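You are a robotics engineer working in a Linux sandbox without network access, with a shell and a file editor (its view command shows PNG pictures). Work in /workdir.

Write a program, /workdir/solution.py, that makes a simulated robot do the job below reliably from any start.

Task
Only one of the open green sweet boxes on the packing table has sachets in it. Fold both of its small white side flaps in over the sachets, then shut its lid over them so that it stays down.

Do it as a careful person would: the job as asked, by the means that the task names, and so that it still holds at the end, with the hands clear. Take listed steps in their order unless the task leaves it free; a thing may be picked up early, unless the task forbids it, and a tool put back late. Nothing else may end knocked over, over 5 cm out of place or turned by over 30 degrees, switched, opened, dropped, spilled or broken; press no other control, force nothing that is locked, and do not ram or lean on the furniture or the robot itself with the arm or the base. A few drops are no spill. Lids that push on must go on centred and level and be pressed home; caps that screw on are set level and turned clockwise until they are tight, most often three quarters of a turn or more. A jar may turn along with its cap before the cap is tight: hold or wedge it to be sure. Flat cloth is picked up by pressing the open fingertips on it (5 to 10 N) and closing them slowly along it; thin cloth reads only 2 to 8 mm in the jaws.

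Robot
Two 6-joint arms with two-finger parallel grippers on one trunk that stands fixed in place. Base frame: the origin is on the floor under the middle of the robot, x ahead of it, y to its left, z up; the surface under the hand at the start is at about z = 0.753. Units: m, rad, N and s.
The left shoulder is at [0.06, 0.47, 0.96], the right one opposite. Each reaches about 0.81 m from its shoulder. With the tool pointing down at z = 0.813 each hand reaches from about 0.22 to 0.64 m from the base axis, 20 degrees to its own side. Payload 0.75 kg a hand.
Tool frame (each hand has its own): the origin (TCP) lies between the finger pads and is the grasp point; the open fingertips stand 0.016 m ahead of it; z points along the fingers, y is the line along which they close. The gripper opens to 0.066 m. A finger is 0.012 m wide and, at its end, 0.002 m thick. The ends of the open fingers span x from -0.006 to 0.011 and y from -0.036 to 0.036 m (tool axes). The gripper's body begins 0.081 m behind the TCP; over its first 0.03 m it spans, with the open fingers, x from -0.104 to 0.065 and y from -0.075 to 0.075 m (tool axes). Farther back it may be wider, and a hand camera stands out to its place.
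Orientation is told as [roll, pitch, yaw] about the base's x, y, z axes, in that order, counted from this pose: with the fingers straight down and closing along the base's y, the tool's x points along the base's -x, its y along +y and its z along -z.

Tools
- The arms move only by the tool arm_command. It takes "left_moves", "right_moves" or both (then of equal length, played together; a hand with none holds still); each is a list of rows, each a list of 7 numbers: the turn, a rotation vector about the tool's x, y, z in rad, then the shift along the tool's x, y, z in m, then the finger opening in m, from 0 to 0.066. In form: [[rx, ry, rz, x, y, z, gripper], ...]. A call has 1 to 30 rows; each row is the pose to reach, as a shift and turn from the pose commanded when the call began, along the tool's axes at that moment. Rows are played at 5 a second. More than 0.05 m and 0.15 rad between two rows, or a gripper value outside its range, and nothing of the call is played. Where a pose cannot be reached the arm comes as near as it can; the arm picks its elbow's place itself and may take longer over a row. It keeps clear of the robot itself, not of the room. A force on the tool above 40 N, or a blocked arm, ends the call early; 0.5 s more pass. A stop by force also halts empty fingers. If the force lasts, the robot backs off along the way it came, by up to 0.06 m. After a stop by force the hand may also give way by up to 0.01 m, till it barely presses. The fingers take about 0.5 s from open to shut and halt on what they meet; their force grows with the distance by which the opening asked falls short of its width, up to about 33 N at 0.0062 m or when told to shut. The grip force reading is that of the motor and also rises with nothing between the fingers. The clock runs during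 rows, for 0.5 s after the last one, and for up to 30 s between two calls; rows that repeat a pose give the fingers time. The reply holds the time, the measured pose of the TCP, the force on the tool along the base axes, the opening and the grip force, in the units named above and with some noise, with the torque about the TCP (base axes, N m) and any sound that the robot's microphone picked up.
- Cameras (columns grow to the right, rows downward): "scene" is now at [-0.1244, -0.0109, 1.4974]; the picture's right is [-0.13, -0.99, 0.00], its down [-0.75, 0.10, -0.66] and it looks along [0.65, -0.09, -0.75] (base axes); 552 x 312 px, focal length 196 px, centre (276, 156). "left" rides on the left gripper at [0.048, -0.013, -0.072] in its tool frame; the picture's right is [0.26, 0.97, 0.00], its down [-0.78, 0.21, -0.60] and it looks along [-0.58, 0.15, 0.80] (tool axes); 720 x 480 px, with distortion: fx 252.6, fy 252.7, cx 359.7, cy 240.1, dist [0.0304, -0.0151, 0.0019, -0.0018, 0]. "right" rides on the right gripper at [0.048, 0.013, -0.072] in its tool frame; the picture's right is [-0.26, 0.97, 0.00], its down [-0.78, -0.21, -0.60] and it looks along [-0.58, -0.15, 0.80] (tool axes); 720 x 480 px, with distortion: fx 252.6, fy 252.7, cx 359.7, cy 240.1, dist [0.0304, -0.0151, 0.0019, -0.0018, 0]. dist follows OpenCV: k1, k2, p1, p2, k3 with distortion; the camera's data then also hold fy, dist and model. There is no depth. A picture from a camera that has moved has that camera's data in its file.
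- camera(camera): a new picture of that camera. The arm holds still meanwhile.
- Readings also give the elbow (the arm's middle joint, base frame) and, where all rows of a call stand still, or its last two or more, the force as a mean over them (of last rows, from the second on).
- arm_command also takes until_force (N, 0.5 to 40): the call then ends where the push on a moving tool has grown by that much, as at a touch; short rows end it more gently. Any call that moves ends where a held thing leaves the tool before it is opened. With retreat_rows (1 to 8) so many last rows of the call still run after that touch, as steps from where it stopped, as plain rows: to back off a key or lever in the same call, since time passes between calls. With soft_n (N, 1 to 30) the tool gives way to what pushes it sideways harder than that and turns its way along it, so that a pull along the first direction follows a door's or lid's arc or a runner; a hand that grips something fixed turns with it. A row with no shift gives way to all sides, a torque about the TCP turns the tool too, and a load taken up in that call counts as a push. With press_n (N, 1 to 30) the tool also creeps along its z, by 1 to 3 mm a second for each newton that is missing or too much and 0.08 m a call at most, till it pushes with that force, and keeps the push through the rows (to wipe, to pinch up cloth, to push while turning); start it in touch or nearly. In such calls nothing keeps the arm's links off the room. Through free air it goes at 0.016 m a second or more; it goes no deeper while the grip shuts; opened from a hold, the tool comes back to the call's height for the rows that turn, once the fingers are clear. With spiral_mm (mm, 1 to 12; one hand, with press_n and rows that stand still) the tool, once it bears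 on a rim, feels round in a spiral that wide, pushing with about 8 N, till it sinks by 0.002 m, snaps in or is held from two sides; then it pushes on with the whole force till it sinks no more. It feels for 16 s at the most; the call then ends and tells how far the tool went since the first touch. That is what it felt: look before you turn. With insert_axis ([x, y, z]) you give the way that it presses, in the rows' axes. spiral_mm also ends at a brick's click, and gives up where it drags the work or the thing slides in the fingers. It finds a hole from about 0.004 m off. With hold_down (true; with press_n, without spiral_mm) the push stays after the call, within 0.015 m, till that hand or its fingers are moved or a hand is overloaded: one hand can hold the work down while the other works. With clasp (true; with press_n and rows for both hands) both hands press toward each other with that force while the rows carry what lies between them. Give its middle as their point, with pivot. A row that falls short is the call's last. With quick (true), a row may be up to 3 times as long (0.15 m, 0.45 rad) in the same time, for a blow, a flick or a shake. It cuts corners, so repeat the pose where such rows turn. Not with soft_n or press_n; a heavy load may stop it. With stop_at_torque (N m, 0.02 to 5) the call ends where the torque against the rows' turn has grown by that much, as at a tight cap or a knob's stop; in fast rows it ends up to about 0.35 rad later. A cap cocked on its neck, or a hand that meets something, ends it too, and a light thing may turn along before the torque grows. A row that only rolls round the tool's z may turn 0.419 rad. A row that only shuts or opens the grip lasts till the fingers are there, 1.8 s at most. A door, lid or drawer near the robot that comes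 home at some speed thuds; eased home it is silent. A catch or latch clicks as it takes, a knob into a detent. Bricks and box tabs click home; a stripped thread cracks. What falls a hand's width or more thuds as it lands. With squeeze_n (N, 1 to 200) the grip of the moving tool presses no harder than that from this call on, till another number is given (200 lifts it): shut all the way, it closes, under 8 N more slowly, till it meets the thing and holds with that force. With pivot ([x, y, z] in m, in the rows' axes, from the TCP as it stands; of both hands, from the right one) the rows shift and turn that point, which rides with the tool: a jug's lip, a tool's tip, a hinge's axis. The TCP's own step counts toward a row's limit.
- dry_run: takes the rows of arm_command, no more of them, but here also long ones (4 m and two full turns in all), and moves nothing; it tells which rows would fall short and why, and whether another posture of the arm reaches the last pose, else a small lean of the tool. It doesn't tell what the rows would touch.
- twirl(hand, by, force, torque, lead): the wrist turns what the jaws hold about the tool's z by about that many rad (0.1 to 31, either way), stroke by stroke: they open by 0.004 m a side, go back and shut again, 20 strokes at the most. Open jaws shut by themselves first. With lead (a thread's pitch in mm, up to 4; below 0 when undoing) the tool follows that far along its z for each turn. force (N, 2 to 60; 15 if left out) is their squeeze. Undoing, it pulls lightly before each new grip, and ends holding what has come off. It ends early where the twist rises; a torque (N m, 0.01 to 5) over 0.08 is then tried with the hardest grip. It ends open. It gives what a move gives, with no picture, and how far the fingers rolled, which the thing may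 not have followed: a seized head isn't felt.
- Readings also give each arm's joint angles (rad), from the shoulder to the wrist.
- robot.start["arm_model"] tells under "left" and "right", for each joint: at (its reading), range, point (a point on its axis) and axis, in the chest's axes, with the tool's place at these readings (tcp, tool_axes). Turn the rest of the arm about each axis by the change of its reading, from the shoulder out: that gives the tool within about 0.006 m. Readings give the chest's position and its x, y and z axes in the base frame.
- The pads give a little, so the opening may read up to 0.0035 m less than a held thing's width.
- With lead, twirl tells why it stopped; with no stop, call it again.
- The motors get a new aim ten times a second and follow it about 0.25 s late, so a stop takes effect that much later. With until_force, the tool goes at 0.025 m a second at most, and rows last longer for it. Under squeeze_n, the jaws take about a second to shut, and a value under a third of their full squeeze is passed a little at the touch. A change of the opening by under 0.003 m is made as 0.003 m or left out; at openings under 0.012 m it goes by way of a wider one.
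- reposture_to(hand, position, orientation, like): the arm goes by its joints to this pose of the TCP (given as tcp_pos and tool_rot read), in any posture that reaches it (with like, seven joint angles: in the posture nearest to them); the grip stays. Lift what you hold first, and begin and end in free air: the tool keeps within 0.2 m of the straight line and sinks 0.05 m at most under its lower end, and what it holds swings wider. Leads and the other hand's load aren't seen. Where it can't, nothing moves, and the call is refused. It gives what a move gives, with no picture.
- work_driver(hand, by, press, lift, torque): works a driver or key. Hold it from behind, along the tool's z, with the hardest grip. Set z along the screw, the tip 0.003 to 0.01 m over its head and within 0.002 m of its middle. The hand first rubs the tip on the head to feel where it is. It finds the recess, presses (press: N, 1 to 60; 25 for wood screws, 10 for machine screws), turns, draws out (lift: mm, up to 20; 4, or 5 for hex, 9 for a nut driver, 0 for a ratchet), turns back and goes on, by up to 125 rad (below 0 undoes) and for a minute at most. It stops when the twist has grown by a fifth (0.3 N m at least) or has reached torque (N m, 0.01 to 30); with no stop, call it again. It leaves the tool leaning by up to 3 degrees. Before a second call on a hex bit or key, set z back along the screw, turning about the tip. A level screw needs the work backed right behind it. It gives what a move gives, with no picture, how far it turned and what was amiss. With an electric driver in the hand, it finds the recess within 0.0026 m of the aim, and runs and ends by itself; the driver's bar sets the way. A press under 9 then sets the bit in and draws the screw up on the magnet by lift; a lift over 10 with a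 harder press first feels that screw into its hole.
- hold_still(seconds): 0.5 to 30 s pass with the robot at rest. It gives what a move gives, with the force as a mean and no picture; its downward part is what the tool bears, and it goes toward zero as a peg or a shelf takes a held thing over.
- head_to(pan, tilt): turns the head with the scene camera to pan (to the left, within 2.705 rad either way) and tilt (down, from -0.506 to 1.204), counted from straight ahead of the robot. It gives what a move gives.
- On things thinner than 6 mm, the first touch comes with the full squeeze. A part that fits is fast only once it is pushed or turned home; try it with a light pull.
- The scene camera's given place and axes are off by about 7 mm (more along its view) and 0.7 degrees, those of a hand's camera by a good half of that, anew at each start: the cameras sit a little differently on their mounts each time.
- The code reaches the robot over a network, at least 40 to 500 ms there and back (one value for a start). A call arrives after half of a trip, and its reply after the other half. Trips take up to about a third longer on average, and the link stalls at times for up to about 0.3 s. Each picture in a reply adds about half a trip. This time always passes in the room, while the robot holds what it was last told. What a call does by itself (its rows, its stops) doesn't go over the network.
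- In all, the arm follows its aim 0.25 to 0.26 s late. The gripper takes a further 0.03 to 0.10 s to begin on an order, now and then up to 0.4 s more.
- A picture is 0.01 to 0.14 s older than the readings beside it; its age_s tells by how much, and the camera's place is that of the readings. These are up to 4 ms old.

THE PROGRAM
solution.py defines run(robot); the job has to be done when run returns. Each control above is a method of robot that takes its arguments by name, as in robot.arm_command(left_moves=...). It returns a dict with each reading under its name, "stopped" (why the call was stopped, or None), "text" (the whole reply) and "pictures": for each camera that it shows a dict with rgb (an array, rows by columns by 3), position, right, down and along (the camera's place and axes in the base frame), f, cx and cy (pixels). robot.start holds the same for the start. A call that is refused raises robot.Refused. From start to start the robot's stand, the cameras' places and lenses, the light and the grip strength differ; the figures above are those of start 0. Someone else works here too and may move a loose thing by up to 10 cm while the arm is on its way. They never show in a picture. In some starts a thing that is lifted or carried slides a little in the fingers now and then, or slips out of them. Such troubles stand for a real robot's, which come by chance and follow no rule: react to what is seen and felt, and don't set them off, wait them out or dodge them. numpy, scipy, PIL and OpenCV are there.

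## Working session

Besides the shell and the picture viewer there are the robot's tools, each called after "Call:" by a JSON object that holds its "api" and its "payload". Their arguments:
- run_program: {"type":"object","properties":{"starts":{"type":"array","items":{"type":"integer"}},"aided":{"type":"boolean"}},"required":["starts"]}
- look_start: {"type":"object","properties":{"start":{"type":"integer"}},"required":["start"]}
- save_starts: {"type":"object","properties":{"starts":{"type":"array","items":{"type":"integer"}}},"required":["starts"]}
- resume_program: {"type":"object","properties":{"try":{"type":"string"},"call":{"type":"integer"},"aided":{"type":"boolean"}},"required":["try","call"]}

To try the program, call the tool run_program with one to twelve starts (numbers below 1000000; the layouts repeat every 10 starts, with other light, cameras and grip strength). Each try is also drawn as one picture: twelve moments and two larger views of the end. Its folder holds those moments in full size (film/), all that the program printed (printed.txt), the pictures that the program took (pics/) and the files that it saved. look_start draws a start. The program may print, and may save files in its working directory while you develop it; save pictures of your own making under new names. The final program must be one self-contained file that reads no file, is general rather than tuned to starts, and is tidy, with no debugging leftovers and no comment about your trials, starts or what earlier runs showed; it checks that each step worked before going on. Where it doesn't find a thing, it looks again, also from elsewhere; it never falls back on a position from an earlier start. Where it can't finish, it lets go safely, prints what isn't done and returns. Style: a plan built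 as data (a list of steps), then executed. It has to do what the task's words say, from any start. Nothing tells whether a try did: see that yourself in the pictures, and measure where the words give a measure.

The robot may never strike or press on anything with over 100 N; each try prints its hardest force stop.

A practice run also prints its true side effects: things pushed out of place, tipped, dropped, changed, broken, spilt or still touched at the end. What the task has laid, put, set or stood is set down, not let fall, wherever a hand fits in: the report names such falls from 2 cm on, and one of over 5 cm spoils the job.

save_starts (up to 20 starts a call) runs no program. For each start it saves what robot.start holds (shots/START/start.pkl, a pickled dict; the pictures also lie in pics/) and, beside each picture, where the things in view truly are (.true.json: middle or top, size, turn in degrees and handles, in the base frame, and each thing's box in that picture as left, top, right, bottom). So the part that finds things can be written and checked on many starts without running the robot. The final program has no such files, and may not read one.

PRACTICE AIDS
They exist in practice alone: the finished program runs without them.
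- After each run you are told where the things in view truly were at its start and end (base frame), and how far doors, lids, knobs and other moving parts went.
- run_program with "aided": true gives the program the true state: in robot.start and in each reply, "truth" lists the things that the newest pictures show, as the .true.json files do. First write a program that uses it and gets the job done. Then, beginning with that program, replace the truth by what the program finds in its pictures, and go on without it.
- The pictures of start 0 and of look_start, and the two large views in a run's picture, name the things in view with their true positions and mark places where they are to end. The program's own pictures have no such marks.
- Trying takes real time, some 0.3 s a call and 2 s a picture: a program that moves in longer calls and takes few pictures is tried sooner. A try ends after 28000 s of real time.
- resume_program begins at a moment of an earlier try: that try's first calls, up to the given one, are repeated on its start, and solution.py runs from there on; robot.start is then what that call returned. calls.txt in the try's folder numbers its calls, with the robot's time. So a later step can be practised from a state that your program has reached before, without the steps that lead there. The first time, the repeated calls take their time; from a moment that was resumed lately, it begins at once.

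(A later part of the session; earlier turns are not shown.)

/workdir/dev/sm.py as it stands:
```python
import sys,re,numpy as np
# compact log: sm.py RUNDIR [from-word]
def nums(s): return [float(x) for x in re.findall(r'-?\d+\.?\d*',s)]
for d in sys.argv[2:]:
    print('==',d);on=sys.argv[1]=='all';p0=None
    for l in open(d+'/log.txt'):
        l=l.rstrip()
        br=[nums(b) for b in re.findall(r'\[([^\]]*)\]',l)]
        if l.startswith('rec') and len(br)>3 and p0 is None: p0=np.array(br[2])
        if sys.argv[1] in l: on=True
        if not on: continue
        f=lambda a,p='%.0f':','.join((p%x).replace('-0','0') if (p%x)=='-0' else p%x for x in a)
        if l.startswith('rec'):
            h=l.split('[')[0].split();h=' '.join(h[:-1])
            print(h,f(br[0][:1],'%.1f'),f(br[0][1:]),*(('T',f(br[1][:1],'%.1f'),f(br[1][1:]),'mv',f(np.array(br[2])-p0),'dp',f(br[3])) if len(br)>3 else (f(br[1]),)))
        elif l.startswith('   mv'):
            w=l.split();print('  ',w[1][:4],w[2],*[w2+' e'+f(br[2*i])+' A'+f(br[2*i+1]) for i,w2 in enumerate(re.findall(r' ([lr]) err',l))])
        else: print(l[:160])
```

View /workdir/runs/015_start8/film.png

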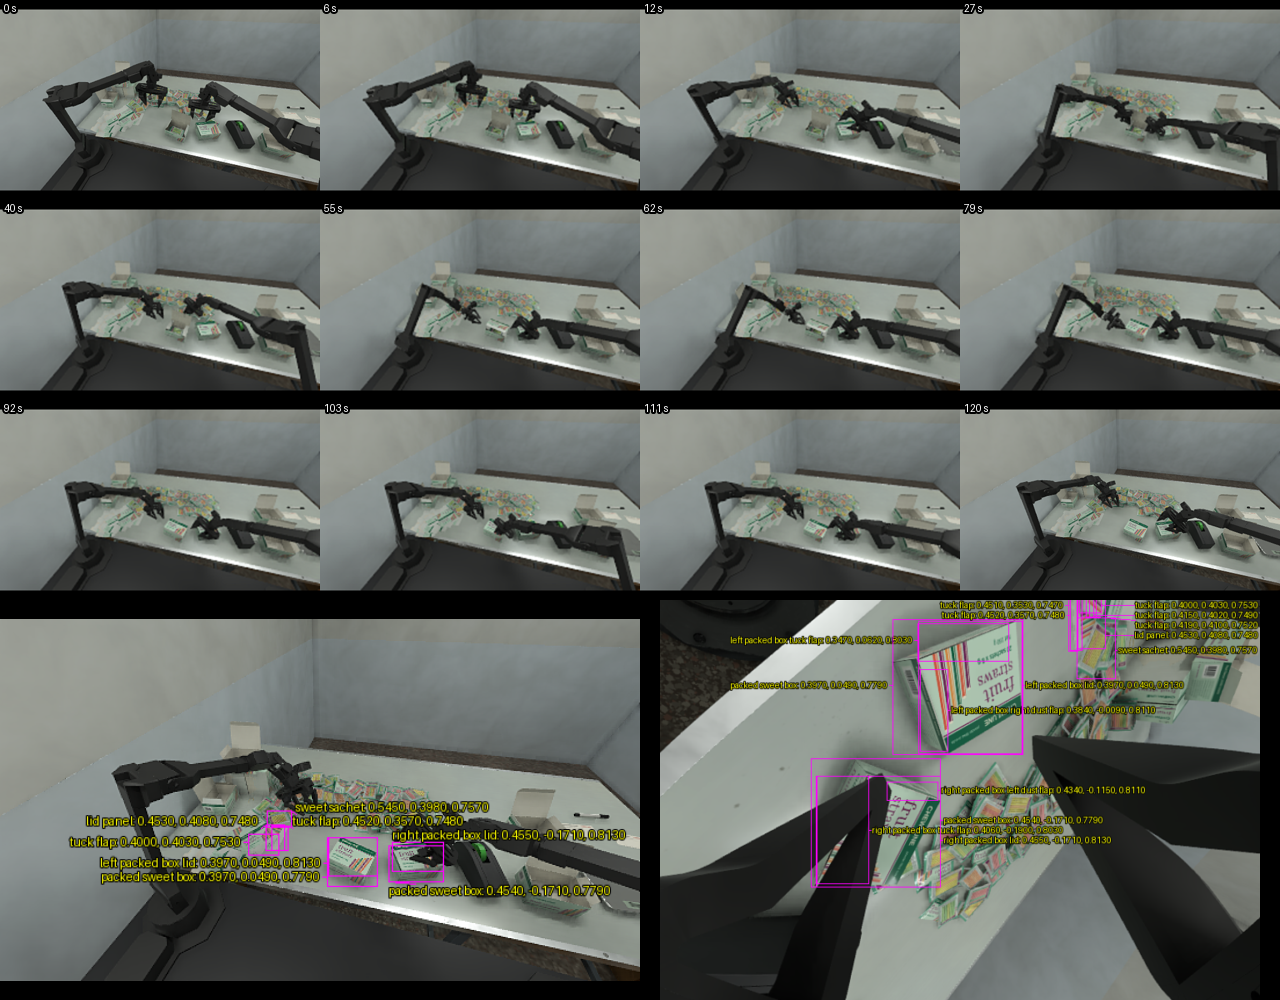

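Call:
{"api": "run_program", "payload": {"starts": [12,13,14,15,16,17,18,19,20,21], "aided": true}}

```text
start 12: the program ran to its end; ended at 104 s after 47 calls; force stops 0; side effects: none; picture: runs/016_start12/film.png
truly, at the start (base frame, m): left packed box left dust flap middle [0.427, 0.022, 0.835], turned to 60.0 degrees (shut 0.0, open 150.0); left packed box right dust flap middle [0.403, -0.107, 0.835], turned to 60.0 degrees (shut 0.0, open 150.0); left packed box lid middle [0.463, -0.052, 0.879], turned to 88.0 degrees (shut 0.0, open 115.0); left packed box tuck flap middle [0.455, -0.05, 0.939], turned to 62.1 degrees (shut 10.0, open 80.0); right packed box left dust flap middle [0.452, -0.195, 0.824], turned to -0.0 degrees (shut 0.0, open 150.0); right packed box tuck flap middle [0.425, -0.271, 0.816], turned to 10.0 degrees (shut 10.0, open 80.0); right packed box lid middle [0.473, -0.251, 0.826], turned to -0.0 degrees (shut 0.0, open 115.0); packed sweet box middle [0.412, -0.042, 0.792], turned -101.0 degrees; sweet sachet middle [0.414, -0.042, 0.781], turned -10.0 degrees; packed sweet box middle [0.473, -0.251, 0.792], turned -67.0 degrees; sweet sachet middle [0.414, -0.042, 0.776], turned -10.0 degrees; sweet sachet middle [0.414, -0.032, 0.77], turned -10.0 degrees; sweet sachet middle [0.413, -0.022, 0.764], turned -10.0 degrees; tuck flap middle [0.406, 0.322, 0.766], turned to -0.0 degrees (shut 0.0, open 90.0); upper dust flap middle [0.345, 0.349, 0.761], turned to 0.0 degrees (shut 0.0, open 90.0); tuck flap middle [0.459, 0.273, 0.76], turned to -0.3 degrees (shut 0.0, open 90.0)
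truly, at the end (base frame, m): left packed box left dust flap middle [0.423, 0.015, 0.824], turned to -0.0 degrees (shut 0.0, open 150.0); left packed box right dust flap middle [0.401, -0.102, 0.824], turned to -0.0 degrees (shut 0.0, open 150.0); left packed box lid middle [0.41, -0.043, 0.826], turned to -0.0 degrees (shut 0.0, open 115.0); right packed box left dust flap middle [0.452, -0.195, 0.824], turned to -0.0 degrees (shut 0.0, open 150.0); right packed box tuck flap middle [0.425, -0.271, 0.816], turned to 10.0 degrees (shut 10.0, open 80.0); right packed box lid middle [0.473, -0.251, 0.826], turned to -0.0 degrees (shut 0.0, open 115.0); left packed box tuck flap middle [0.359, -0.034, 0.816], turned to 9.9 degrees (shut 10.0, open 80.0); packed sweet box middle [0.473, -0.251, 0.792], turned -67.0 degrees; packed sweet box middle [0.409, -0.043, 0.792], turned -100.0 degrees; tuck flap middle [0.459, 0.273, 0.76], turned to -0.3 degrees (shut 0.0, open 90.0); tuck flap middle [0.459, 0.277, 0.76], turned to -0.3 degrees (shut 0.0, open 90.0); tuck flap middle [0.406, 0.322, 0.766], turned to -0.0 degrees (shut 0.0, open 90.0); tuck flap middle [0.421, 0.322, 0.762], turned to 0.0 degrees (shut 0.0, open 90.0); tuck flap middle [0.426, 0.329, 0.765], turned to 0.0 degrees (shut 0.0, open 90.0); lid panel middle [0.459, 0.328, 0.761], turned to 0.8 degrees (shut 0.0, open 90.0); sweet sachet middle [0.551, 0.32, 0.77], turned 40.0 degrees
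truly, parts that move: left packed box left dust flap turns from 0 (shut) to 150 (open) degrees: 60 at the start, -0 to 60 on the way, -0 at the end; left packed box right dust flap turns from 0 (shut) to 150 (open) degrees: 60 at the start, -0 to 60 on the way, -0 at the end; left packed box lid turns from 0 (shut) to 115 (open) degrees: 88 at the start, -0 to 88 on the way, -0 at the end; left packed box tuck flap turns from 10 (shut) to 80 (open) degrees: 62.1 at the start, 2.1 to 62.1 on the way, 9.9 at the end; right packed box left dust flap turns from 0 (shut) to 150 (open) degrees: -0 at the start, -0 to -0 on the way, -0 at the end; right packed box tuck flap turns from 10 (shut) to 80 (open) degrees: 10 at the start, 10 to 10 on the way, 10 at the end; right packed box lid turns from 0 (shut) to 115 (open) degrees: -0 at the start, -0 to -0 on the way, -0 at the end; tuck flap turns from 0 (shut) to 90 (open) degrees: -0 at the start, -0 to -0 on the way, -0 at the end

start 13: the program ran to its end; ended at 115 s after 47 calls; force stops 0; side effects: none; picture: runs/016_start13/film.png
truly, at the start (base frame, m): left packed box left dust flap middle [0.43, 0.055, 0.822], turned to 60.0 degrees (shut 0.0, open 150.0); left packed box right dust flap middle [0.404, -0.074, 0.822], turned to 60.0 degrees (shut 0.0, open 150.0); left packed box lid middle [0.465, -0.019, 0.866], turned to 88.0 degrees (shut 0.0, open 115.0); left packed box tuck flap middle [0.457, -0.018, 0.925], turned to 62.1 degrees (shut 10.0, open 80.0); right packed box left dust flap middle [0.452, -0.163, 0.811], turned to -0.0 degrees (shut 0.0, open 150.0); right packed box tuck flap middle [0.425, -0.238, 0.802], turned to 10.0 degrees (shut 10.0, open 80.0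); right packed box lid middle [0.473, -0.219, 0.812], turned to -0.0 degrees (shut 0.0, open 115.0); packed sweet box middle [0.414, -0.009, 0.778], turned -101.0 degrees; sweet sachet middle [0.416, -0.01, 0.768], turned -11.0 degrees; sweet sachet middle [0.416, -0.01, 0.762], turned -11.0 degrees; sweet sachet middle [0.416, 0.0, 0.756], turned -11.0 degrees; packed sweet box middle [0.472, -0.219, 0.778], turned -68.0 degrees; sweet sachet middle [0.415, 0.01, 0.75], turned -11.0 degrees; tuck flap middle [0.412, 0.355, 0.752], turned to -0.0 degrees (shut 0.0, open 90.0); tuck flap middle [0.464, 0.305, 0.746], turned to -0.3 degrees (shut 0.0, open 90.0); tuck flap middle [0.465, 0.309, 0.747], turned to -0.3 degrees (shut 0.0, open 90.0)
truly, at the end (base frame, m): left packed box left dust flap middle [0.431, 0.051, 0.811], turned to -0.0 degrees (shut 0.0, open 150.0); left packed box right dust flap middle [0.407, -0.065, 0.811], turned to -0.0 degrees (shut 0.0, open 150.0); left packed box lid middle [0.417, -0.007, 0.812], turned to -0.0 degrees (shut 0.0, open 115.0); right packed box left dust flap middle [0.452, -0.163, 0.811], turned to -0.0 degrees (shut 0.0, open 150.0); right packed box tuck flap middle [0.425, -0.238, 0.802], turned to 10.0 degrees (shut 10.0, open 80.0); right packed box lid middle [0.473, -0.219, 0.812], turned to -0.0 degrees (shut 0.0, open 115.0); left packed box tuck flap middle [0.366, 0.004, 0.802], turned to 9.9 degrees (shut 10.0, open 80.0); packed sweet box middle [0.472, -0.219, 0.778], turned -68.0 degrees; packed sweet box middle [0.417, -0.007, 0.778], turned -102.0 degrees; tuck flap middle [0.464, 0.305, 0.746], turned to -0.3 degrees (shut 0.0, open 90.0); tuck flap middle [0.465, 0.309, 0.747], turned to -0.3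 degrees (shut 0.0, open 90.0); tuck flap middle [0.412, 0.355, 0.752], turned to -0.0 degrees (shut 0.0, open 90.0); tuck flap middle [0.427, 0.354, 0.749], turned to 0.0 degrees (shut 0.0, open 90.0); tuck flap middle [0.432, 0.362, 0.751], turned to 0.0 degrees (shut 0.0, open 90.0); lid panel middle [0.465, 0.36, 0.748], turned to 0.8 degrees (shut 0.0, open 90.0); sweet sachet middle [0.557, 0.351, 0.756], turned 40.0 degrees
truly, parts that move: left packed box left dust flap turns from 0 (shut) to 150 (open) degrees: 60 at the start, -0 to 60 on the way, -0 at the end; left packed box right dust flap turns from 0 (shut) to 150 (open) degrees: 60 at the start, -0 to 60 on the way, -0 at the end; left packed box lid turns from 0 (shut) to 115 (open) degrees: 88 at the start, -0 to 88 on the way, -0 at the end; left packed box tuck flap turns from 10 (shut) to 80 (open) degrees: 62.1 at the start, 4.5 to 62.1 on the way, 9.9 at the end; right packed box left dust flap turns from 0 (shut) to 150 (open) degrees: -0 at the start, -0 to -0 on the way, -0 at the end; right packed box tuck flap turns from 10 (shut) to 80 (open) degrees: 10 at the start, 10 to 10 on the way, 10 at the end; right packed box lid turns from 0 (shut) to 115 (open) degrees: -0 at the start, -0 to -0 on the way, -0 at the end; tuck flap turns from 0 (shut) to 90 (open) degrees: -0 at the start, -0 to -0 on the way, -0 at the end

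start 14: the program ran to its end; ended at 106 s after 47 calls; force stops 0; side effects: none; picture: runs/016_start14/film.png
truly, at the start (base frame, m): left packed box left dust flap middle [0.398, 0.125, 0.82], turned to 60.0 degrees (shut 0.0, open 150.0); left packed box right dust flap middle [0.378, -0.005, 0.82], turned to 60.0 degrees (shut 0.0, open 150.0); left packed box lid middle [0.437, 0.052, 0.864], turned to 88.0 degrees (shut 0.0, open 115.0); right packed box left dust flap middle [0.431, -0.091, 0.809], turned to -0.0 degrees (shut 0.0, open 150.0); right packed box tuck flap middle [0.407, -0.168, 0.8], turned to 10.0 degrees (shut 10.0, open 80.0); right packed box lid middle [0.454, -0.146, 0.81], turned to -0.0 degrees (shut 0.0, open 115.0); packed sweet box middle [0.385, 0.06, 0.776], turned -98.0 degrees; sweet sachet middle [0.388, 0.06, 0.766], turned -8.0 degrees; packed sweet box middle [0.454, -0.146, 0.776], turned -65.0 degrees; sweet sachet middle [0.388, 0.06, 0.76], turned -8.0 degrees; sweet sachet middle [0.387, 0.07, 0.754], turned -8.0 degrees; sweet sachet middle [0.386, 0.08, 0.748], turned -8.0 degrees; tuck flap middle [0.42, 0.377, 0.744], turned to -0.3 degrees (shut 0.0, open 90.0); tuck flap middle [0.42, 0.381, 0.745], turned to -0.3 degrees (shut 0.0, open 90.0); tuck flap middle [0.365, 0.424, 0.75], turned to -0.0 degrees (shut 0.0, open 90.0); tuck flap middle [0.38, 0.424, 0.746], turned to 0.0 degrees (shut 0.0, open 90.0)
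truly, at the end (base frame, m): left packed box left dust flap middle [0.396, 0.124, 0.809], turned to -0.0 degrees (shut 0.0, open 150.0); left packed box right dust flap middle [0.379, 0.006, 0.809], turned to -0.0 degrees (shut 0.0, open 150.0); left packed box lid middle [0.385, 0.065, 0.81], turned to -0.0 degrees (shut 0.0, open 115.0); right packed box left dust flap middle [0.431, -0.091, 0.809], turned to -0.0 degrees (shut 0.0, open 150.0); right packed box tuck flap middle [0.407, -0.168, 0.8], turned to 10.0 degrees (shut 10.0, open 80.0); right packed box lid middle [0.454, -0.146, 0.81], turned to -0.0 degrees (shut 0.0, open 115.0); left packed box tuck flap middle [0.334, 0.073, 0.8], turned to 9.9 degrees (shut 10.0, open 80.0); packed sweet box middle [0.454, -0.146, 0.776], turned -65.0 degrees; packed sweet box middle [0.385, 0.065, 0.776], turned -98.0 degrees; tuck flap middle [0.42, 0.377, 0.744], turned to -0.3 degrees (shut 0.0, open 90.0); tuck flap middle [0.42, 0.381, 0.745], turned to -0.3 degrees (shut 0.0, open 90.0); tuck flap middle [0.365, 0.424, 0.75], turned to -0.0 degrees (shut 0.0, open 90.0); tuck flap middle [0.38, 0.424, 0.746], turned to 0.0 degrees (shut 0.0, open 90.0); tuck flap middle [0.384, 0.431, 0.749], turned to 0.0 degrees (shut 0.0, open 90.0); lid panel middle [0.418, 0.432, 0.746], turned to 0.8 degrees (shut 0.0, open 90.0); sweet sachet middle [0.51, 0.427, 0.754], turned 42.0 degrees
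truly, parts that move: left packed box left dust flap turns from 0 (shut) to 150 (open) degrees: 60 at the start, -0 to 60 on the way, -0 at the end; left packed box right dust flap turns from 0 (shut) to 150 (open) degrees: 60 at the start, -0 to 60 on the way, -0 at the end; left packed box lid turns from 0 (shut) to 115 (open) degrees: 88 at the start, -0 to 88 on the way, -0 at the end; right packed box left dust flap turns from 0 (shut) to 150 (open) degrees: -0 at the start, -0 to -0 on the way, -0 at the end; right packed box tuck flap turns from 10 (shut) to 80 (open) degrees: 10 at the start, 10 to 10 on the way, 10 at the end; right packed box lid turns from 0 (shut) to 115 (open) degrees: -0 at the start, -0 to -0 on the way, -0 at the end; tuck flap turns from 0 (shut) to 90 (open) degrees: -0.3 at the start, -0.3 to -0.3 on the way, -0.3 at the end; tuck flap turns from 0 (shut) to 90 (open) degrees: -0.3 at the start, -0.3 to -0.3 on the way, -0.3 at the end

start 15: the program ran to its end; ended at 107 s after 51 calls; force stops 0; side effects: none; picture: runs/016_start15/film.png
truly, at the start (base frame, m): left packed box left dust flap middle [0.384, 0.045, 0.824], turned to 60.0 degrees (shut 0.0, open 150.0); left packed box right dust flap middle [0.35, -0.082, 0.824], turned to 60.0 degrees (shut 0.0, open 150.0); left packed box lid middle [0.414, -0.031, 0.868], turned to 88.0 degrees (shut 0.0, open 115.0); left packed box tuck flap middle [0.407, -0.029, 0.927], turned to 62.1 degrees (shut 10.0, open 80.0); right packed box left dust flap middle [0.393, -0.174, 0.813], turned to -0.0 degrees (shut 0.0, open 150.0); right packed box lid middle [0.41, -0.231, 0.814], turned to -0.0 degrees (shut 0.0, open 115.0); right packed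 box tuck flap middle [0.361, -0.247, 0.804], turned to 10.0 degrees (shut 10.0, open 80.0); packed sweet box middle [0.364, -0.018, 0.78], turned -105.0 degrees; sweet sachet middle [0.367, -0.019, 0.77], turned -15.0 degrees; packed sweet box middle [0.409, -0.231, 0.78], turned -71.0 degrees; sweet sachet middle [0.367, -0.019, 0.764], turned -15.0 degrees; sweet sachet middle [0.367, -0.009, 0.758], turned -15.0 degrees; sweet sachet middle [0.367, 0.001, 0.752], turned -15.0 degrees; tuck flap middle [0.434, 0.293, 0.748], turned to -0.3 degrees (shut 0.0, open 90.0); tuck flap middle [0.435, 0.297, 0.749], turned to -0.3 degrees (shut 0.0, open 90.0); tuck flap middle [0.385, 0.346, 0.754], turned to -0.0 degrees (shut 0.0, open 90.0)
truly, at the end (base frame, m): left packed box left dust flap middle [0.383, 0.039, 0.813], turned to -0.0 degrees (shut 0.0, open 150.0); left packed box right dust flap middle [0.35, -0.075, 0.813], turned to -0.0 degrees (shut 0.0, open 150.0); left packed box lid middle [0.365, -0.017, 0.814], turned to -0.0 degrees (shut 0.0, open 115.0); right packed box left dust flap middle [0.393, -0.174, 0.813], turned to -0.0 degrees (shut 0.0, open 150.0); right packed box lid middle [0.41, -0.231, 0.814], turned to -0.0 degrees (shut 0.0, open 115.0); left packed box tuck flap middle [0.315, -0.003, 0.804], turned to 9.9 degrees (shut 10.0, open 80.0); packed sweet box middle [0.409, -0.231, 0.78], turned -71.0 degrees; packed sweet box middle [0.364, -0.017, 0.78], turned -106.0 degrees; tuck flap middle [0.434, 0.293, 0.748], turned to -0.3 degrees (shut 0.0, open 90.0); tuck flap middle [0.435, 0.297, 0.749], turned to -0.3 degrees (shut 0.0, open 90.0); tuck flap middle [0.385, 0.346, 0.754], turned to -0.0 degrees (shut 0.0, open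 90.0); tuck flap middle [0.4, 0.344, 0.751], turned to 0.0 degrees (shut 0.0, open 90.0); tuck flap middle [0.405, 0.351, 0.753], turned to 0.0 degrees (shut 0.0, open 90.0); lid panel middle [0.438, 0.348, 0.75], turned to 0.8 degrees (shut 0.0, open 90.0); sweet sachet middle [0.529, 0.333, 0.758], turned 36.0 degrees; lid panel middle [0.413, 0.388, 0.756], turned to 0.4 degrees (shut 0.0, open 90.0)
truly, parts that move: left packed box left dust flap turns from 0 (shut) to 150 (open) degrees: 60 at the start, -0 to 60 on the way, -0 at the end; left packed box right dust flap turns from 0 (shut) to 150 (open) degrees: 60 at the start, -0 to 60 on the way, -0 at the end; left packed box lid turns from 0 (shut) to 115 (open) degrees: 88 at the start, -0 to 88 on the way, -0 at the end; left packed box tuck flap turns from 10 (shut) to 80 (open) degrees: 62.1 at the start, 0.6 to 62.1 on the way, 9.9 at the end; right packed box left dust flap turns from 0 (shut) to 150 (open) degrees: -0 at the start, -0 to -0 on the way, -0 at the end; right packed box lid turns from 0 (shut) to 115 (open) degrees: -0 at the start, -0 to -0 on the way, -0 at the end; right packed box tuck flap turns from 10 (shut) to 80 (open) degrees: 10 at the start, 10 to 10 on the way, 10 at the end; tuck flap turns from 0 (shut) to 90 (open) degrees: -0.3 at the start, -0.3 to -0.3 on the way, -0.3 at the end

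start 16: the program ran to its end; ended at 131 s after 50 calls; force stops 0; side effects: none; picture: runs/016_start16/film.png
truly, at the start (base frame, m): left packed box left dust flap middle [0.423, 0.042, 0.826], turned to 60.0 degrees (shut 0.0, open 150.0); left packed box right dust flap middle [0.399, -0.087, 0.826], turned to 60.0 degrees (shut 0.0, open 150.0); left packed box lid middle [0.459, -0.032, 0.87], turned to 88.0 degrees (shut 0.0, open 115.0); left packed box tuck flap middle [0.451, -0.03, 0.929], turned to 62.1 degrees (shut 10.0, open 80.0); right packed box left dust flap middle [0.448, -0.175, 0.815], turned to -0.0 degrees (shut 0.0, open 150.0); right packed box tuck flap middle [0.422, -0.251, 0.806], turned to 10.0 degrees (shut 10.0, open 80.0); right packed box lid middle [0.47, -0.231, 0.816], turned to -0.0 degrees (shut 0.0, open 115.0); packed sweet box middle [0.469, -0.231, 0.782], turned -67.0 degrees; packed sweet box middle [0.408, -0.022, 0.782], turned -101.0 degrees; sweet sachet middle [0.41, -0.023, 0.772], turned -10.0 degrees; sweet sachet middle [0.41, -0.023, 0.766], turned -10.0 degrees; sweet sachet middle [0.41, -0.013, 0.76], turned -10.0 degrees; sweet sachet middle [0.409, -0.003, 0.754], turned -10.0 degrees; sweet sachet middle [0.588, -0.28, 0.752], turned 151.0 degrees; tape roll middle [0.539, -0.437, 0.821], turned -161.0 degrees; tape dispenser middle [0.509, -0.447, 0.795], turned -71.0 degrees
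truly, at the end (base frame, m): left packed box left dust flap middle [0.419, 0.037, 0.815], turned to -0.0 degrees (shut 0.0, open 150.0); left packed box right dust flap middle [0.4, -0.081, 0.815], turned to -0.0 degrees (shut 0.0, open 150.0); left packed box lid middle [0.408, -0.022, 0.816], turned to -0.0 degrees (shut 0.0, open 115.0); right packed box left dust flap middle [0.448, -0.175, 0.815], turned to -0.0 degrees (shut 0.0, open 150.0); right packed box tuck flap middle [0.422, -0.251, 0.806], turned to 10.0 degrees (shut 10.0, open 80.0); right packed box lid middle [0.47, -0.231, 0.816], turned to -0.0 degrees (shut 0.0, open 115.0); left packed box tuck flap middle [0.356, -0.013, 0.806], turned to 9.9 degrees (shut 10.0, open 80.0); packed sweet box middle [0.469, -0.231, 0.782], turned -67.0 degrees; packed sweet box middle [0.407, -0.022, 0.782], turned -99.0 degrees; tuck flap middle [0.454, 0.293, 0.75], turned to -0.3 degrees (shut 0.0, open 90.0); tuck flap middle [0.454, 0.297, 0.751], turned to -0.3 degrees (shut 0.0, open 90.0); tuck flap middle [0.401, 0.342, 0.756], turned to -0.0 degrees (shut 0.0, open 90.0); tuck flap middle [0.416, 0.341, 0.752], turned to 0.0 degrees (shut 0.0, open 90.0); tuck flap middle [0.421, 0.349, 0.755], turned to 0.0 degrees (shut 0.0, open 90.0); lid panel middle [0.454, 0.348, 0.752], turned to 0.8 degrees (shut 0.0, open 90.0); sweet sachet middle [0.546, 0.34, 0.76], turned 40.0 degrees
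truly, parts that move: left packed box left dust flap turns from 0 (shut) to 150 (open) degrees: 60 at the start, -0 to 60 on the way, -0 at the end; left packed box right dust flap turns from 0 (shut) to 150 (open) degrees: 60 at the start, -0 to 60 on the way, -0 at the end; left packed box lid turns from 0 (shut) to 115 (open) degrees: 88 at the start, -0 to 88 on the way, -0 at the end; left packed box tuck flap turns from 10 (shut) to 80 (open) degrees: 62.1 at the start, -0.9 to 62.1 on the way, 9.9 at the end; right packed box left dust flap turns from 0 (shut) to 150 (open) degrees: -0 at the start, -0 to -0 on the way, -0 at the end; right packed box tuck flap turns from 10 (shut) to 80 (open) degrees: 10 at the start, 10 to 10 on the way, 10 at the end; right packed box lid turns from 0 (shut) to 115 (open) degrees: -0 at the start, -0 to -0 on the way, -0 at the end; tuck flap turns from 0 (shut) to 90 (open) degrees: -0.3 at the start, -0.3 to -0.3 on the way, -0.3 at the end

start 17: the program ran to its end; ended at 107 s after 51 calls; force stops 0; side effects: none; picture: runs/016_start17/film.png
truly, at the start (base frame, m): left packed box left dust flap middle [0.395, 0.047, 0.833], turned to 60.0 degrees (shut 0.0, open 150.0); left packed box right dust flap middle [0.37, -0.081, 0.833], turned to 60.0 degrees (shut 0.0, open 150.0); left packed box lid middle [0.431, -0.026, 0.877], turned to 88.0 degrees (shut 0.0, open 115.0); left packed box tuck flap middle [0.423, -0.025, 0.936], turned to 62.1 degrees (shut 10.0, open 80.0); right packed box left dust flap middle [0.419, -0.17, 0.821], turned to -0.0 degrees (shut 0.0, open 150.0); right packed box lid middle [0.441, -0.225, 0.823], turned to -0.0 degrees (shut 0.0, open 115.0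); right packed box tuck flap middle [0.393, -0.246, 0.813], turned to 10.0 degrees (shut 10.0, open 80.0); packed sweet box middle [0.44, -0.226, 0.789], turned -67.0 degrees; packed sweet box middle [0.38, -0.017, 0.789], turned -101.0 degrees; sweet sachet middle [0.382, -0.017, 0.779], turned -11.0 degrees; sweet sachet middle [0.382, -0.017, 0.773], turned -11.0 degrees; sweet sachet middle [0.382, -0.007, 0.767], turned -11.0 degrees; sweet sachet middle [0.381, 0.003, 0.761], turned -11.0 degrees; sweet sachet middle [0.559, -0.275, 0.759], turned 151.0 degrees; tape roll middle [0.509, -0.432, 0.828], turned -162.0 degrees; sweet sachet middle [0.604, -0.158, 0.765], turned -47.0 degrees
truly, at the end (base frame, m): left packed box left dust flap middle [0.395, 0.04, 0.821], turned to -0.0 degrees (shut 0.0, open 150.0); left packed box right dust flap middle [0.37, -0.076, 0.821], turned to -0.0 degrees (shut 0.0, open 150.0); left packed box lid middle [0.381, -0.017, 0.823], turned to -0.0 degrees (shut 0.0, open 115.0); right packed box left dust flap middle [0.419, -0.17, 0.821], turned to -0.0 degrees (shut 0.0, open 150.0); right packed box tuck flap middle [0.393, -0.246, 0.813], turned to 10.0 degrees (shut 10.0, open 80.0); right packed box lid middle [0.441, -0.225, 0.823], turned to -0.0 degrees (shut 0.0, open 115.0); left packed box tuck flap middle [0.33, -0.007, 0.813], turned to 9.9 degrees (shut 10.0, open 80.0); packed sweet box middle [0.44, -0.226, 0.789], turned -67.0 degrees; packed sweet box middle [0.38, -0.017, 0.789], turned -102.0 degrees; tuck flap middle [0.427, 0.299, 0.757], turned to -0.3 degrees (shut 0.0, open 90.0); tuck flap middle [0.427, 0.302, 0.758], turned to -0.3 degrees (shut 0.0, open 90.0); tuck flap middle [0.374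, 0.348, 0.763], turned to -0.0 degrees (shut 0.0, open 90.0); tuck flap middle [0.389, 0.347, 0.759], turned to 0.0 degrees (shut 0.0, open 90.0); lid panel middle [0.427, 0.354, 0.759], turned to 0.8 degrees (shut 0.0, open 90.0); sweet sachet middle [0.519, 0.345, 0.767], turned 40.0 degrees; lid panel middle [0.4, 0.392, 0.765], turned to 0.4 degrees (shut 0.0, open 90.0)
truly, parts that move: left packed box left dust flap turns from 0 (shut) to 150 (open) degrees: 60 at the start, -0 to 60 on the way, -0 at the end; left packed box right dust flap turns from 0 (shut) to 150 (open) degrees: 60 at the start, -0 to 60 on the way, -0 at the end; left packed box lid turns from 0 (shut) to 115 (open) degrees: 88 at the start, -0 to 88 on the way, -0 at the end; left packed box tuck flap turns from 10 (shut) to 80 (open) degrees: 62.1 at the start, 3.6 to 62.1 on the way, 9.9 at the end; right packed box left dust flap turns from 0 (shut) to 150 (open) degrees: -0 at the start, -0 to -0 on the way, -0 at the end; right packed box lid turns from 0 (shut) to 115 (open) degrees: -0 at the start, -0 to -0 on the way, -0 at the end; right packed box tuck flap turns from 10 (shut) to 80 (open) degrees: 10 at the start, 10 to 10 on the way, 10 at the end; tuck flap turns from 0 (shut) to 90 (open) degrees: -0.3 at the start, -0.3 to -0.3 on the way, -0.3 at the end

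start 18: the program ran to its end; ended at 110 s after 47 calls; force stops 0; side effects: none; picture: runs/016_start18/film.png
truly, at the start (base frame, m): left packed box left dust flap middle [0.414, 0.103, 0.836], turned to 60.0 degrees (shut 0.0, open 150.0); left packed box right dust flap middle [0.387, -0.026, 0.836], turned to 60.0 degrees (shut 0.0, open 150.0); left packed box lid middle [0.449, 0.028, 0.879], turned to 88.0 degrees (shut 0.0, open 115.0); left packed box tuck flap middle [0.441, 0.03, 0.939], turned to 62.1 degrees (shut 10.0, open 80.0); right packed box left dust flap middle [0.435, -0.115, 0.824], turned to -0.0 degrees (shut 0.0, open 150.0); right packed box tuck flap middle [0.407, -0.19, 0.816], turned to 10.0 degrees (shut 10.0, open 80.0); right packed box lid middle [0.455, -0.171, 0.826], turned to -0.0 degrees (shut 0.0, open 115.0); packed sweet box middle [0.398, 0.039, 0.792], turned -102.0 degrees; sweet sachet middle [0.4, 0.039, 0.781], turned -12.0 degrees; packed sweet box middle [0.454, -0.171, 0.792], turned -68.0 degrees; sweet sachet middle [0.4, 0.039, 0.776], turned -12.0 degrees; sweet sachet middle [0.4, 0.049, 0.77], turned -12.0 degrees; sweet sachet middle [0.4, 0.059, 0.764], turned -12.0 degrees; sweet sachet middle [0.572, -0.223, 0.762], turned 150.0 degrees; sweet sachet middle [0.619, -0.107, 0.767], turned -48.0 degrees; sweet sachet middle [0.63, -0.017, 0.78], turned -65.0 degrees
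truly, at the end (base frame, m): left packed box left dust flap middle [0.415, 0.096, 0.824], turned to -0.0 degrees (shut 0.0, open 150.0); left packed box right dust flap middle [0.388, -0.019, 0.824], turned to -0.0 degrees (shut 0.0, open 150.0); left packed box lid middle [0.399, 0.039, 0.826], turned to -0.0 degrees (shut 0.0, open 115.0); right packed box left dust flap middle [0.435, -0.115, 0.824], turned to -0.0 degrees (shut 0.0, open 150.0); right packed box tuck flap middle [0.407, -0.19, 0.816], turned to 10.0 degrees (shut 10.0, open 80.0); right packed box lid middle [0.455, -0.171, 0.826], turned to -0.0 degrees (shut 0.0, open 115.0); left packed box tuck flap middle [0.349, 0.051, 0.816], turned to 9.9 degrees (shut 10.0, open 80.0); packed sweet box middle [0.454, -0.171, 0.792], turned -68.0 degrees; packed sweet box middle [0.399, 0.039, 0.792], turned -103.0 degrees; tuck flap middle [0.451, 0.353, 0.76], turned to -0.3 degrees (shut 0.0, open 90.0); tuck flap middle [0.452, 0.357, 0.76], turned to -0.3 degrees (shut 0.0, open 90.0); tuck flap middle [0.4, 0.403, 0.766], turned to -0.0 degrees (shut 0.0, open 90.0); tuck flap middle [0.415, 0.402, 0.762], turned to 0.0 degrees (shut 0.0, open 90.0); tuck flap middle [0.419, 0.41, 0.765], turned to 0.0 degrees (shut 0.0, open 90.0); lid panel middle [0.452, 0.408, 0.761], turned to 0.8 degrees (shut 0.0, open 90.0); sweet sachet middle [0.545, 0.398, 0.77], turned 39.0 degrees
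truly, parts that move: left packed box left dust flap turns from 0 (shut) to 150 (open) degrees: 60 at the start, -0 to 60 on the way, -0 at the end; left packed box right dust flap turns from 0 (shut) to 150 (open) degrees: 60 at the start, -0 to 60 on the way, -0 at the end; left packed box lid turns from 0 (shut) to 115 (open) degrees: 88 at the start, -0 to 88 on the way, -0 at the end; left packed box tuck flap turns from 10 (shut) to 80 (open) degrees: 62.1 at the start, 4.1 to 62.1 on the way, 9.9 at the end; right packed box left dust flap turns from 0 (shut) to 150 (open) degrees: -0 at the start, -0 to -0 on the way, -0 at the end; right packed box tuck flap turns from 10 (shut) to 80 (open) degrees: 10 at the start, 10 to 10 on the way, 10 at the end; right packed box lid turns from 0 (shut) to 115 (open) degrees: -0 at the start, -0 to -0 on the way, -0 at the end; tuck flap turns from 0 (shut) to 90 (open) degrees: -0.3 at the start, -0.3 to -0.3 on the way, -0.3 at the end

start 19: the program ran to its end; ended at 121 s after 50 calls; force stops 0; side effects: none; picture: runs/016_start19/film.png
truly, at the start (base frame, m): left packed box left dust flap middle [0.381, 0.059, 0.834], turned to 60.0 degrees (shut 0.0, open 150.0); left packed box right dust flap middle [0.354, -0.069, 0.834], turned to 60.0 degrees (shut 0.0, open 150.0); left packed box lid middle [0.416, -0.015, 0.878], turned to 88.0 degrees (shut 0.0, open 115.0); left packed box tuck flap middle [0.408, -0.013, 0.937], turned to 62.1 degrees (shut 10.0, open 80.0); right packed box left dust flap middle [0.402, -0.158, 0.822], turned to -0.0 degrees (shut 0.0, open 150.0); right packed box lid middle [0.422, -0.214, 0.824], turned to -0.0 degrees (shut 0.0, open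 115.0); right packed box tuck flap middle [0.374, -0.233, 0.814], turned to 10.0 degrees (shut 10.0, open 80.0); packed sweet box middle [0.365, -0.004, 0.79], turned -102.0 degrees; sweet sachet middle [0.367, -0.005, 0.78], turned -12.0 degrees; packed sweet box middle [0.421, -0.214, 0.79], turned -68.0 degrees; sweet sachet middle [0.367, -0.005, 0.774], turned -12.0 degrees; sweet sachet middle [0.367, 0.005, 0.768], turned -12.0 degrees; sweet sachet middle [0.366, 0.015, 0.762], turned -12.0 degrees; tuck flap middle [0.417, 0.31, 0.758], turned to -0.3 degrees (shut 0.0, open 90.0); tuck flap middle [0.418, 0.314, 0.759], turned to -0.3 degrees (shut 0.0, open 90.0); sweet sachet middle [0.586, -0.149, 0.766], turned -48.0 degrees
truly, at the end (base frame, m): left packed box left dust flap middle [0.379, 0.054, 0.822], turned to -0.0 degrees (shut 0.0, open 150.0); left packed box right dust flap middle [0.35, -0.061, 0.822], turned to -0.0 degrees (shut 0.0, open 150.0); left packed box lid middle [0.362, -0.003, 0.824], turned to -0.0 degrees (shut 0.0, open 115.0); right packed box left dust flap middle [0.402, -0.158, 0.822], turned to -0.0 degrees (shut 0.0, open 150.0); right packed box lid middle [0.422, -0.214, 0.824], turned to -0.0 degrees (shut 0.0, open 115.0); left packed box tuck flap middle [0.312, 0.01, 0.814], turned to 9.9 degrees (shut 10.0, open 80.0); packed sweet box middle [0.421, -0.214, 0.79], turned -68.0 degrees; packed sweet box middle [0.361, -0.003, 0.79], turned -104.0 degrees; tuck flap middle [0.417, 0.31, 0.758], turned to -0.3 degrees (shut 0.0, open 90.0); tuck flap middle [0.418, 0.314, 0.759], turned to -0.3 degrees (shut 0.0, open 90.0); tuck flap middle [0.366, 0.36, 0.764], turned to -0.0 degrees (shut 0.0, open 90.0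); tuck flap middle [0.381, 0.359, 0.76], turned to 0.0 degrees (shut 0.0, open 90.0); tuck flap middle [0.385, 0.367, 0.763], turned to 0.0 degrees (shut 0.0, open 90.0); lid panel middle [0.418, 0.365, 0.76], turned to 0.8 degrees (shut 0.0, open 90.0); sweet sachet middle [0.51, 0.355, 0.768], turned 39.0 degrees; lid panel middle [0.392, 0.404, 0.766], turned to 0.4 degrees (shut 0.0, open 90.0)
truly, parts that move: left packed box left dust flap turns from 0 (shut) to 150 (open) degrees: 60 at the start, -0 to 60 on the way, -0 at the end; left packed box right dust flap turns from 0 (shut) to 150 (open) degrees: 60 at the start, -0 to 60 on the way, -0 at the end; left packed box lid turns from 0 (shut) to 115 (open) degrees: 88 at the start, -0 to 88 on the way, -0 at the end; left packed box tuck flap turns from 10 (shut) to 80 (open) degrees: 62.1 at the start, 0.6 to 62.1 on the way, 9.9 at the end; right packed box left dust flap turns from 0 (shut) to 150 (open) degrees: -0 at the start, -0 to -0 on the way, -0 at the end; right packed box lid turns from 0 (shut) to 115 (open) degrees: -0 at the start, -0 to -0 on the way, -0 at the end; right packed box tuck flap turns from 10 (shut) to 80 (open) degrees: 10 at the start, 10 to 10 on the way, 10 at the end; tuck flap turns from 0 (shut) to 90 (open) degrees: -0.3 at the start, -0.3 to -0.3 on the way, -0.3 at the end

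start 20: the program ran to its end; ended at 107 s after 50 calls; force stops 0; side effects: none; picture: runs/016_start20/film.png
truly, at the start (base frame, m): left packed box left dust flap middle [0.396, 0.047, 0.826], turned to 60.0 degrees (shut 0.0, open 150.0); left packed box right dust flap middle [0.357, -0.078, 0.826], turned to 60.0 degrees (shut 0.0, open 150.0); left packed box lid middle [0.424, -0.03, 0.87], turned to 88.0 degrees (shut 0.0, open 115.0); left packed box tuck flap middle [0.416, -0.028, 0.93], turned to 62.1 degrees (shut 10.0, open 80.0); right packed box left dust flap middle [0.396, -0.171, 0.815], turned to -0.0 degrees (shut 0.0, open 150.0); right packed box lid middle [0.41, -0.229, 0.817], turned to -0.0 degrees (shut 0.0, open 115.0); right packed box tuck flap middle [0.361, -0.244, 0.807], turned to 10.0 degrees (shut 10.0, open 80.0); packed sweet box middle [0.41, -0.229, 0.783], turned -74.0 degrees; packed sweet box middle [0.374, -0.015, 0.783], turned -107.0 degrees; sweet sachet middle [0.376, -0.015, 0.772], turned -17.0 degrees; sweet sachet middle [0.376, -0.015, 0.767], turned -17.0 degrees; sweet sachet middle [0.377, -0.005, 0.761], turned -17.0 degrees; sweet sachet middle [0.377, 0.005, 0.755], turned -17.0 degrees; tuck flap middle [0.457, 0.293, 0.751], turned to -0.3 degrees (shut 0.0, open 90.0); tuck flap middle [0.458, 0.297, 0.751], turned to -0.3 degrees (shut 0.0, open 90.0); tuck flap middle [0.41, 0.348, 0.757], turned to -0.0 degrees (shut 0.0, open 90.0)
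truly, at the end (base frame, m): left packed box left dust flap middle [0.395, 0.042, 0.815], turned to -0.0 degrees (shut 0.0, open 150.0); left packed box right dust flap middle [0.354, -0.07, 0.815], turned to -0.0 degrees (shut 0.0, open 150.0); left packed box lid middle [0.373, -0.013, 0.817], turned to -0.0 degrees (shut 0.0, open 115.0); right packed box left dust flap middle [0.396, -0.171, 0.815], turned to -0.0 degrees (shut 0.0, open 150.0); right packed box lid middle [0.41, -0.229, 0.817], turned to -0.0 degrees (shut 0.0, open 115.0); left packed box tuck flap middle [0.324, 0.005, 0.807], turned to 9.9 degrees (shut 10.0, open 80.0); packed sweet box middle [0.41, -0.229, 0.783], turned -74.0 degrees; packed sweet box middle [0.372, -0.013, 0.783], turned -110.0 degrees; tuck flap middle [0.457, 0.293, 0.751], turned to -0.3 degrees (shut 0.0, open 90.0); tuck flap middle [0.458, 0.297, 0.751], turned to -0.3 degrees (shut 0.0, open 90.0); tuck flap middle [0.41, 0.348, 0.757], turned to -0.0 degrees (shut 0.0, open 90.0); tuck flap middle [0.425, 0.345, 0.753], turned to 0.0 degrees (shut 0.0, open 90.0); tuck flap middle [0.43, 0.352, 0.756], turned to 0.0 degrees (shut 0.0, open 90.0); lid panel middle [0.463, 0.348, 0.752], turned to 0.8 degrees (shut 0.0, open 90.0); sweet sachet middle [0.554, 0.329, 0.761], turned 34.0 degrees; sweet sachet middle [0.648, 0.173, 0.753], turned -174.0 degrees
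truly, parts that move: left packed box left dust flap turns from 0 (shut) to 150 (open) degrees: 60 at the start, -0 to 60 on the way, -0 at the end; left packed box right dust flap turns from 0 (shut) to 150 (open) degrees: 60 at the start, -0 to 60 on the way, -0 at the end; left packed box lid turns from 0 (shut) to 115 (open) degrees: 88 at the start, -0 to 88.3 on the way, -0 at the end; left packed box tuck flap turns from 10 (shut) to 80 (open) degrees: 62.1 at the start, 0.6 to 62.1 on the way, 9.9 at the end; right packed box left dust flap turns from 0 (shut) to 150 (open) degrees: -0 at the start, -0 to -0 on the way, -0 at the end; right packed box lid turns from 0 (shut) to 115 (open) degrees: -0 at the start, -0 to -0 on the way, -0 at the end; right packed box tuck flap turns from 10 (shut) to 80 (open) degrees: 10 at the start, 10 to 10 on the way, 10 at the end; tuck flap turns from 0 (shut) to 90 (open) degrees: -0.3 at the start, -0.3 to -0.3 on the way, -0.3 at the end

start 21: the program ran to its end; ended at 116 s after 50 calls; force stops 0; side effects: none; picture: runs/016_start21/film.png
truly, at the start (base frame, m): left packed box left dust flap middle [0.363, 0.001, 0.828], turned to 60.0 degrees (shut 0.0, open 150.0); left packed box right dust flap middle [0.316, -0.121, 0.828], turned to 60.0 degrees (shut 0.0, open 150.0); left packed box lid middle [0.385, -0.077, 0.872], turned to 88.0 degrees (shut 0.0, open 115.0); left packed box tuck flap middle [0.378, -0.075, 0.931], turned to 62.1 degrees (shut 10.0, open 80.0); right packed box right dust flap middle [0.374, -0.333, 0.817], turned to -0.0 degrees (shut 0.0, open 150.0); right packed box lid middle [0.359, -0.275, 0.818], turned to -0.0 degrees (shut 0.0, open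 115.0); right packed box left dust flap middle [0.348, -0.217, 0.817], turned to -0.0 degrees (shut 0.0, open 150.0); tape hub middle [0.389, -0.491, 0.824], turned -172.0 degrees; tape roll middle [0.389, -0.491, 0.824], turned -172.0 degrees; sweet sachet middle [0.466, -0.345, 0.755], turned 141.0 degrees; packed sweet box middle [0.358, -0.275, 0.784], turned -77.0 degrees; sweet sachet middle [0.545, -0.283, 0.763], turned -48.0 degrees; packed sweet box middle [0.337, -0.059, 0.784], turned -111.0 degrees; sweet sachet middle [0.339, -0.06, 0.774], turned -21.0 degrees; sweet sachet middle [0.531, -0.238, 0.76], turned -58.0 degrees; sweet sachet middle [0.566, -0.329, 0.755], turned -43.0 degrees
truly, at the end (base frame, m): left packed box left dust flap middle [0.363, 0.0, 0.817], turned to -0.0 degrees (shut 0.0, open 150.0); left packed box right dust flap middle [0.318, -0.109, 0.817], turned to -0.0 degrees (shut 0.0, open 150.0); left packed box lid middle [0.339, -0.054, 0.818], turned to -0.0 degrees (shut 0.0, open 115.0); right packed box left dust flap middle [0.348, -0.217, 0.817], turned to -0.0 degrees (shut 0.0, open 150.0); right packed box tuck flap middle [0.308, -0.286, 0.808], turned to 10.0 degrees (shut 10.0, open 80.0); right packed box lid middle [0.359, -0.275, 0.818], turned to -0.0 degrees (shut 0.0, open 115.0); left packed box tuck flap middle [0.291, -0.034, 0.808], turned to 9.9 degrees (shut 10.0, open 80.0); packed sweet box middle [0.358, -0.275, 0.784], turned -77.0 degrees; packed sweet box middle [0.338, -0.053, 0.784], turned -113.0 degrees; tuck flap middle [0.44, 0.243, 0.752], turned to -0.3 degrees (shut 0.0, open 90.0); tuck flap middle [0.441, 0.246, 0.753], turned to -0.3 degrees (shut 0.0, open 90.0); tuck flap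 middle [0.397, 0.3, 0.759], turned to -0.0 degrees (shut 0.0, open 90.0); tuck flap middle [0.412, 0.297, 0.755], turned to 0.0 degrees (shut 0.0, open 90.0); tuck flap middle [0.417, 0.304, 0.757], turned to 0.0 degrees (shut 0.0, open 90.0); lid panel middle [0.45, 0.297, 0.754], turned to 0.8 degrees (shut 0.0, open 90.0); sweet sachet middle [0.539, 0.272, 0.762], turned 30.0 degrees
truly, parts that move: left packed box left dust flap turns from 0 (shut) to 150 (open) degrees: 60 at the start, -0 to 60 on the way, -0 at the end; left packed box right dust flap turns from 0 (shut) to 150 (open) degrees: 60 at the start, -0 to 60 on the way, -0 at the end; left packed box lid turns from 0 (shut) to 115 (open) degrees: 88 at the start, -0 to 88 on the way, -0 at the end; left packed box tuck flap turns from 10 (shut) to 80 (open) degrees: 62.1 at the start, 1.7 to 62.1 on the way, 9.9 at the end; right packed box right dust flap turns from 0 (shut) to 150 (open) degrees: -0 at the start, -0 to -0 on the way, -0 at the end; right packed box lid turns from 0 (shut) to 115 (open) degrees: -0 at the start, -0 to -0 on the way, -0 at the end; right packed box left dust flap turns from 0 (shut) to 150 (open) degrees: -0 at the start, -0 to -0 on the way, -0 at the end; tuck flap turns from 0 (shut) to 90 (open) degrees: -0.3 at the start, -0.3 to -0.3 on the way, -0.3 at the end
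```

```bash
cd /workdir; cp solution.py dev/good_016.py
for d in runs/016_start*; do echo -n "${d#runs/016_} e:"; grep -o " d[0-9]* e0\.[0-9]*" $d/log.txt | sed 's/ d4 e0\./ /; s/ d22 e0\./ F/; s/ d44 e0\./ FF/' | tr -d '\n'; echo; grep -v "^rec\|^   mv\|^done\|thud" $d/log.txt; done; for d in runs/016_start*; do python3 dev/sm.py "lower the" $d | grep "^rec.* r " | head -n -2 | awk '{printf "%s %s/%s %s mv%s | ", $5,$6,$8,$9,$11}' | sed 's/,[-0-9]*,[-0-9]*\//\//g'; echo; done
```

```text
start12 e: F85 F84 86 83 82 75 79 71 70 80 80 81 72 69
start13 e: F88 F85 88 85 86 80 82 77 72 86 86 85 76 75
start14 e: F89 F85 88 85 87 81 81 76 73 84 85 84 69 77
start15 e: F90 F88 89 87 85 82 84 78 75 86 86 81 85 78 74
start16 e: F87 F87 88 88 86 84 84 77 74 86 86 86 85 69 78
start17 e: F89 F78 88 88 86 84 85 81 74 86 85 86 86 76 78
start18 e: F84 F86 89 85 88 79 82 79 75 86 86 86 78 77
start19 e: F91 F91 87 88 88 83 85 76 75 85 88 88 88 80 81
start20 e: F89 F90 89 88 86 81 83 79 75 84 85 85 84 74 74
start21 e: F88 F90 87 89 84 86 85 77 72 86 89 89 89 74 82
17.2 -4/17.4 -7,0,0 mv-3,0,1,-1 | 8.3 -3/8.2 -8,0,0 mv-3,-1,0,0 | 
15.9 -3/15.7 -5,0,0 mv1,3,1,0 | 7.6 -3/7.2 -6,0,0 mv2,3,0,0 | 
16.3 -4/16.3 -6,0,0 mv2,3,0,1 | 8.1 -4/7.7 -6,0,0 mv1,2,0,1 | 
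17.7 -4/17.7 -7,0,0 mv0,4,3,1 | 8.8 -2/8.6 -9,0,0 mv-1,2,1,0 | 8.4 -2/8.2 -9,0,0 mv-1,3,1,0 | 
18.1 -6/17.9 -8,0,0 mv-1,0,0,1 | 8.9 -3/8.5 -9,0,0 mv0,0,0,1 | 8.4 -3/8.2 -11,0,0 mv1,-1,0,1 | 
17.2 -4/16.8 -6,0,0 mv0,-2,0,1 | 8.6 -3/8.1 -6,0,0 mv0,0,0,2 | 8.4 -3/7.9 -6,0,0 mv0,-2,0,2 | 
15.7 -4/15.7 -6,0,0 mv-2,1,1,-1 | 7.8 -4/7.4 -5,0,0 mv-2,2,1,-1 | 
17.8 -6/17.6 -8,0,0 mv2,1,0,4 | 9.0 -3/8.6 -8,0,0 mv0,1,1,2 | 8.7 -3/8.5 -9,0,0 mv-1,1,1,2 | 
16.2 -4/16.1 -6,0,0 mv-3,-1,0,0 | 9.6 -2/9.4 -8,0,0 mv-2,-1,0,0 | 8.5 -3/8.4 -9,0,0 mv-1,0,0,0 | 
18.6 9/18.3 -8,0,0 mv1,4,0,2 | 8.6 -2/8.2 -8,0,0 mv1,4,0,2 | 8.6 -2/8.1 -8,0,0 mv0,4,0,2 | 
```

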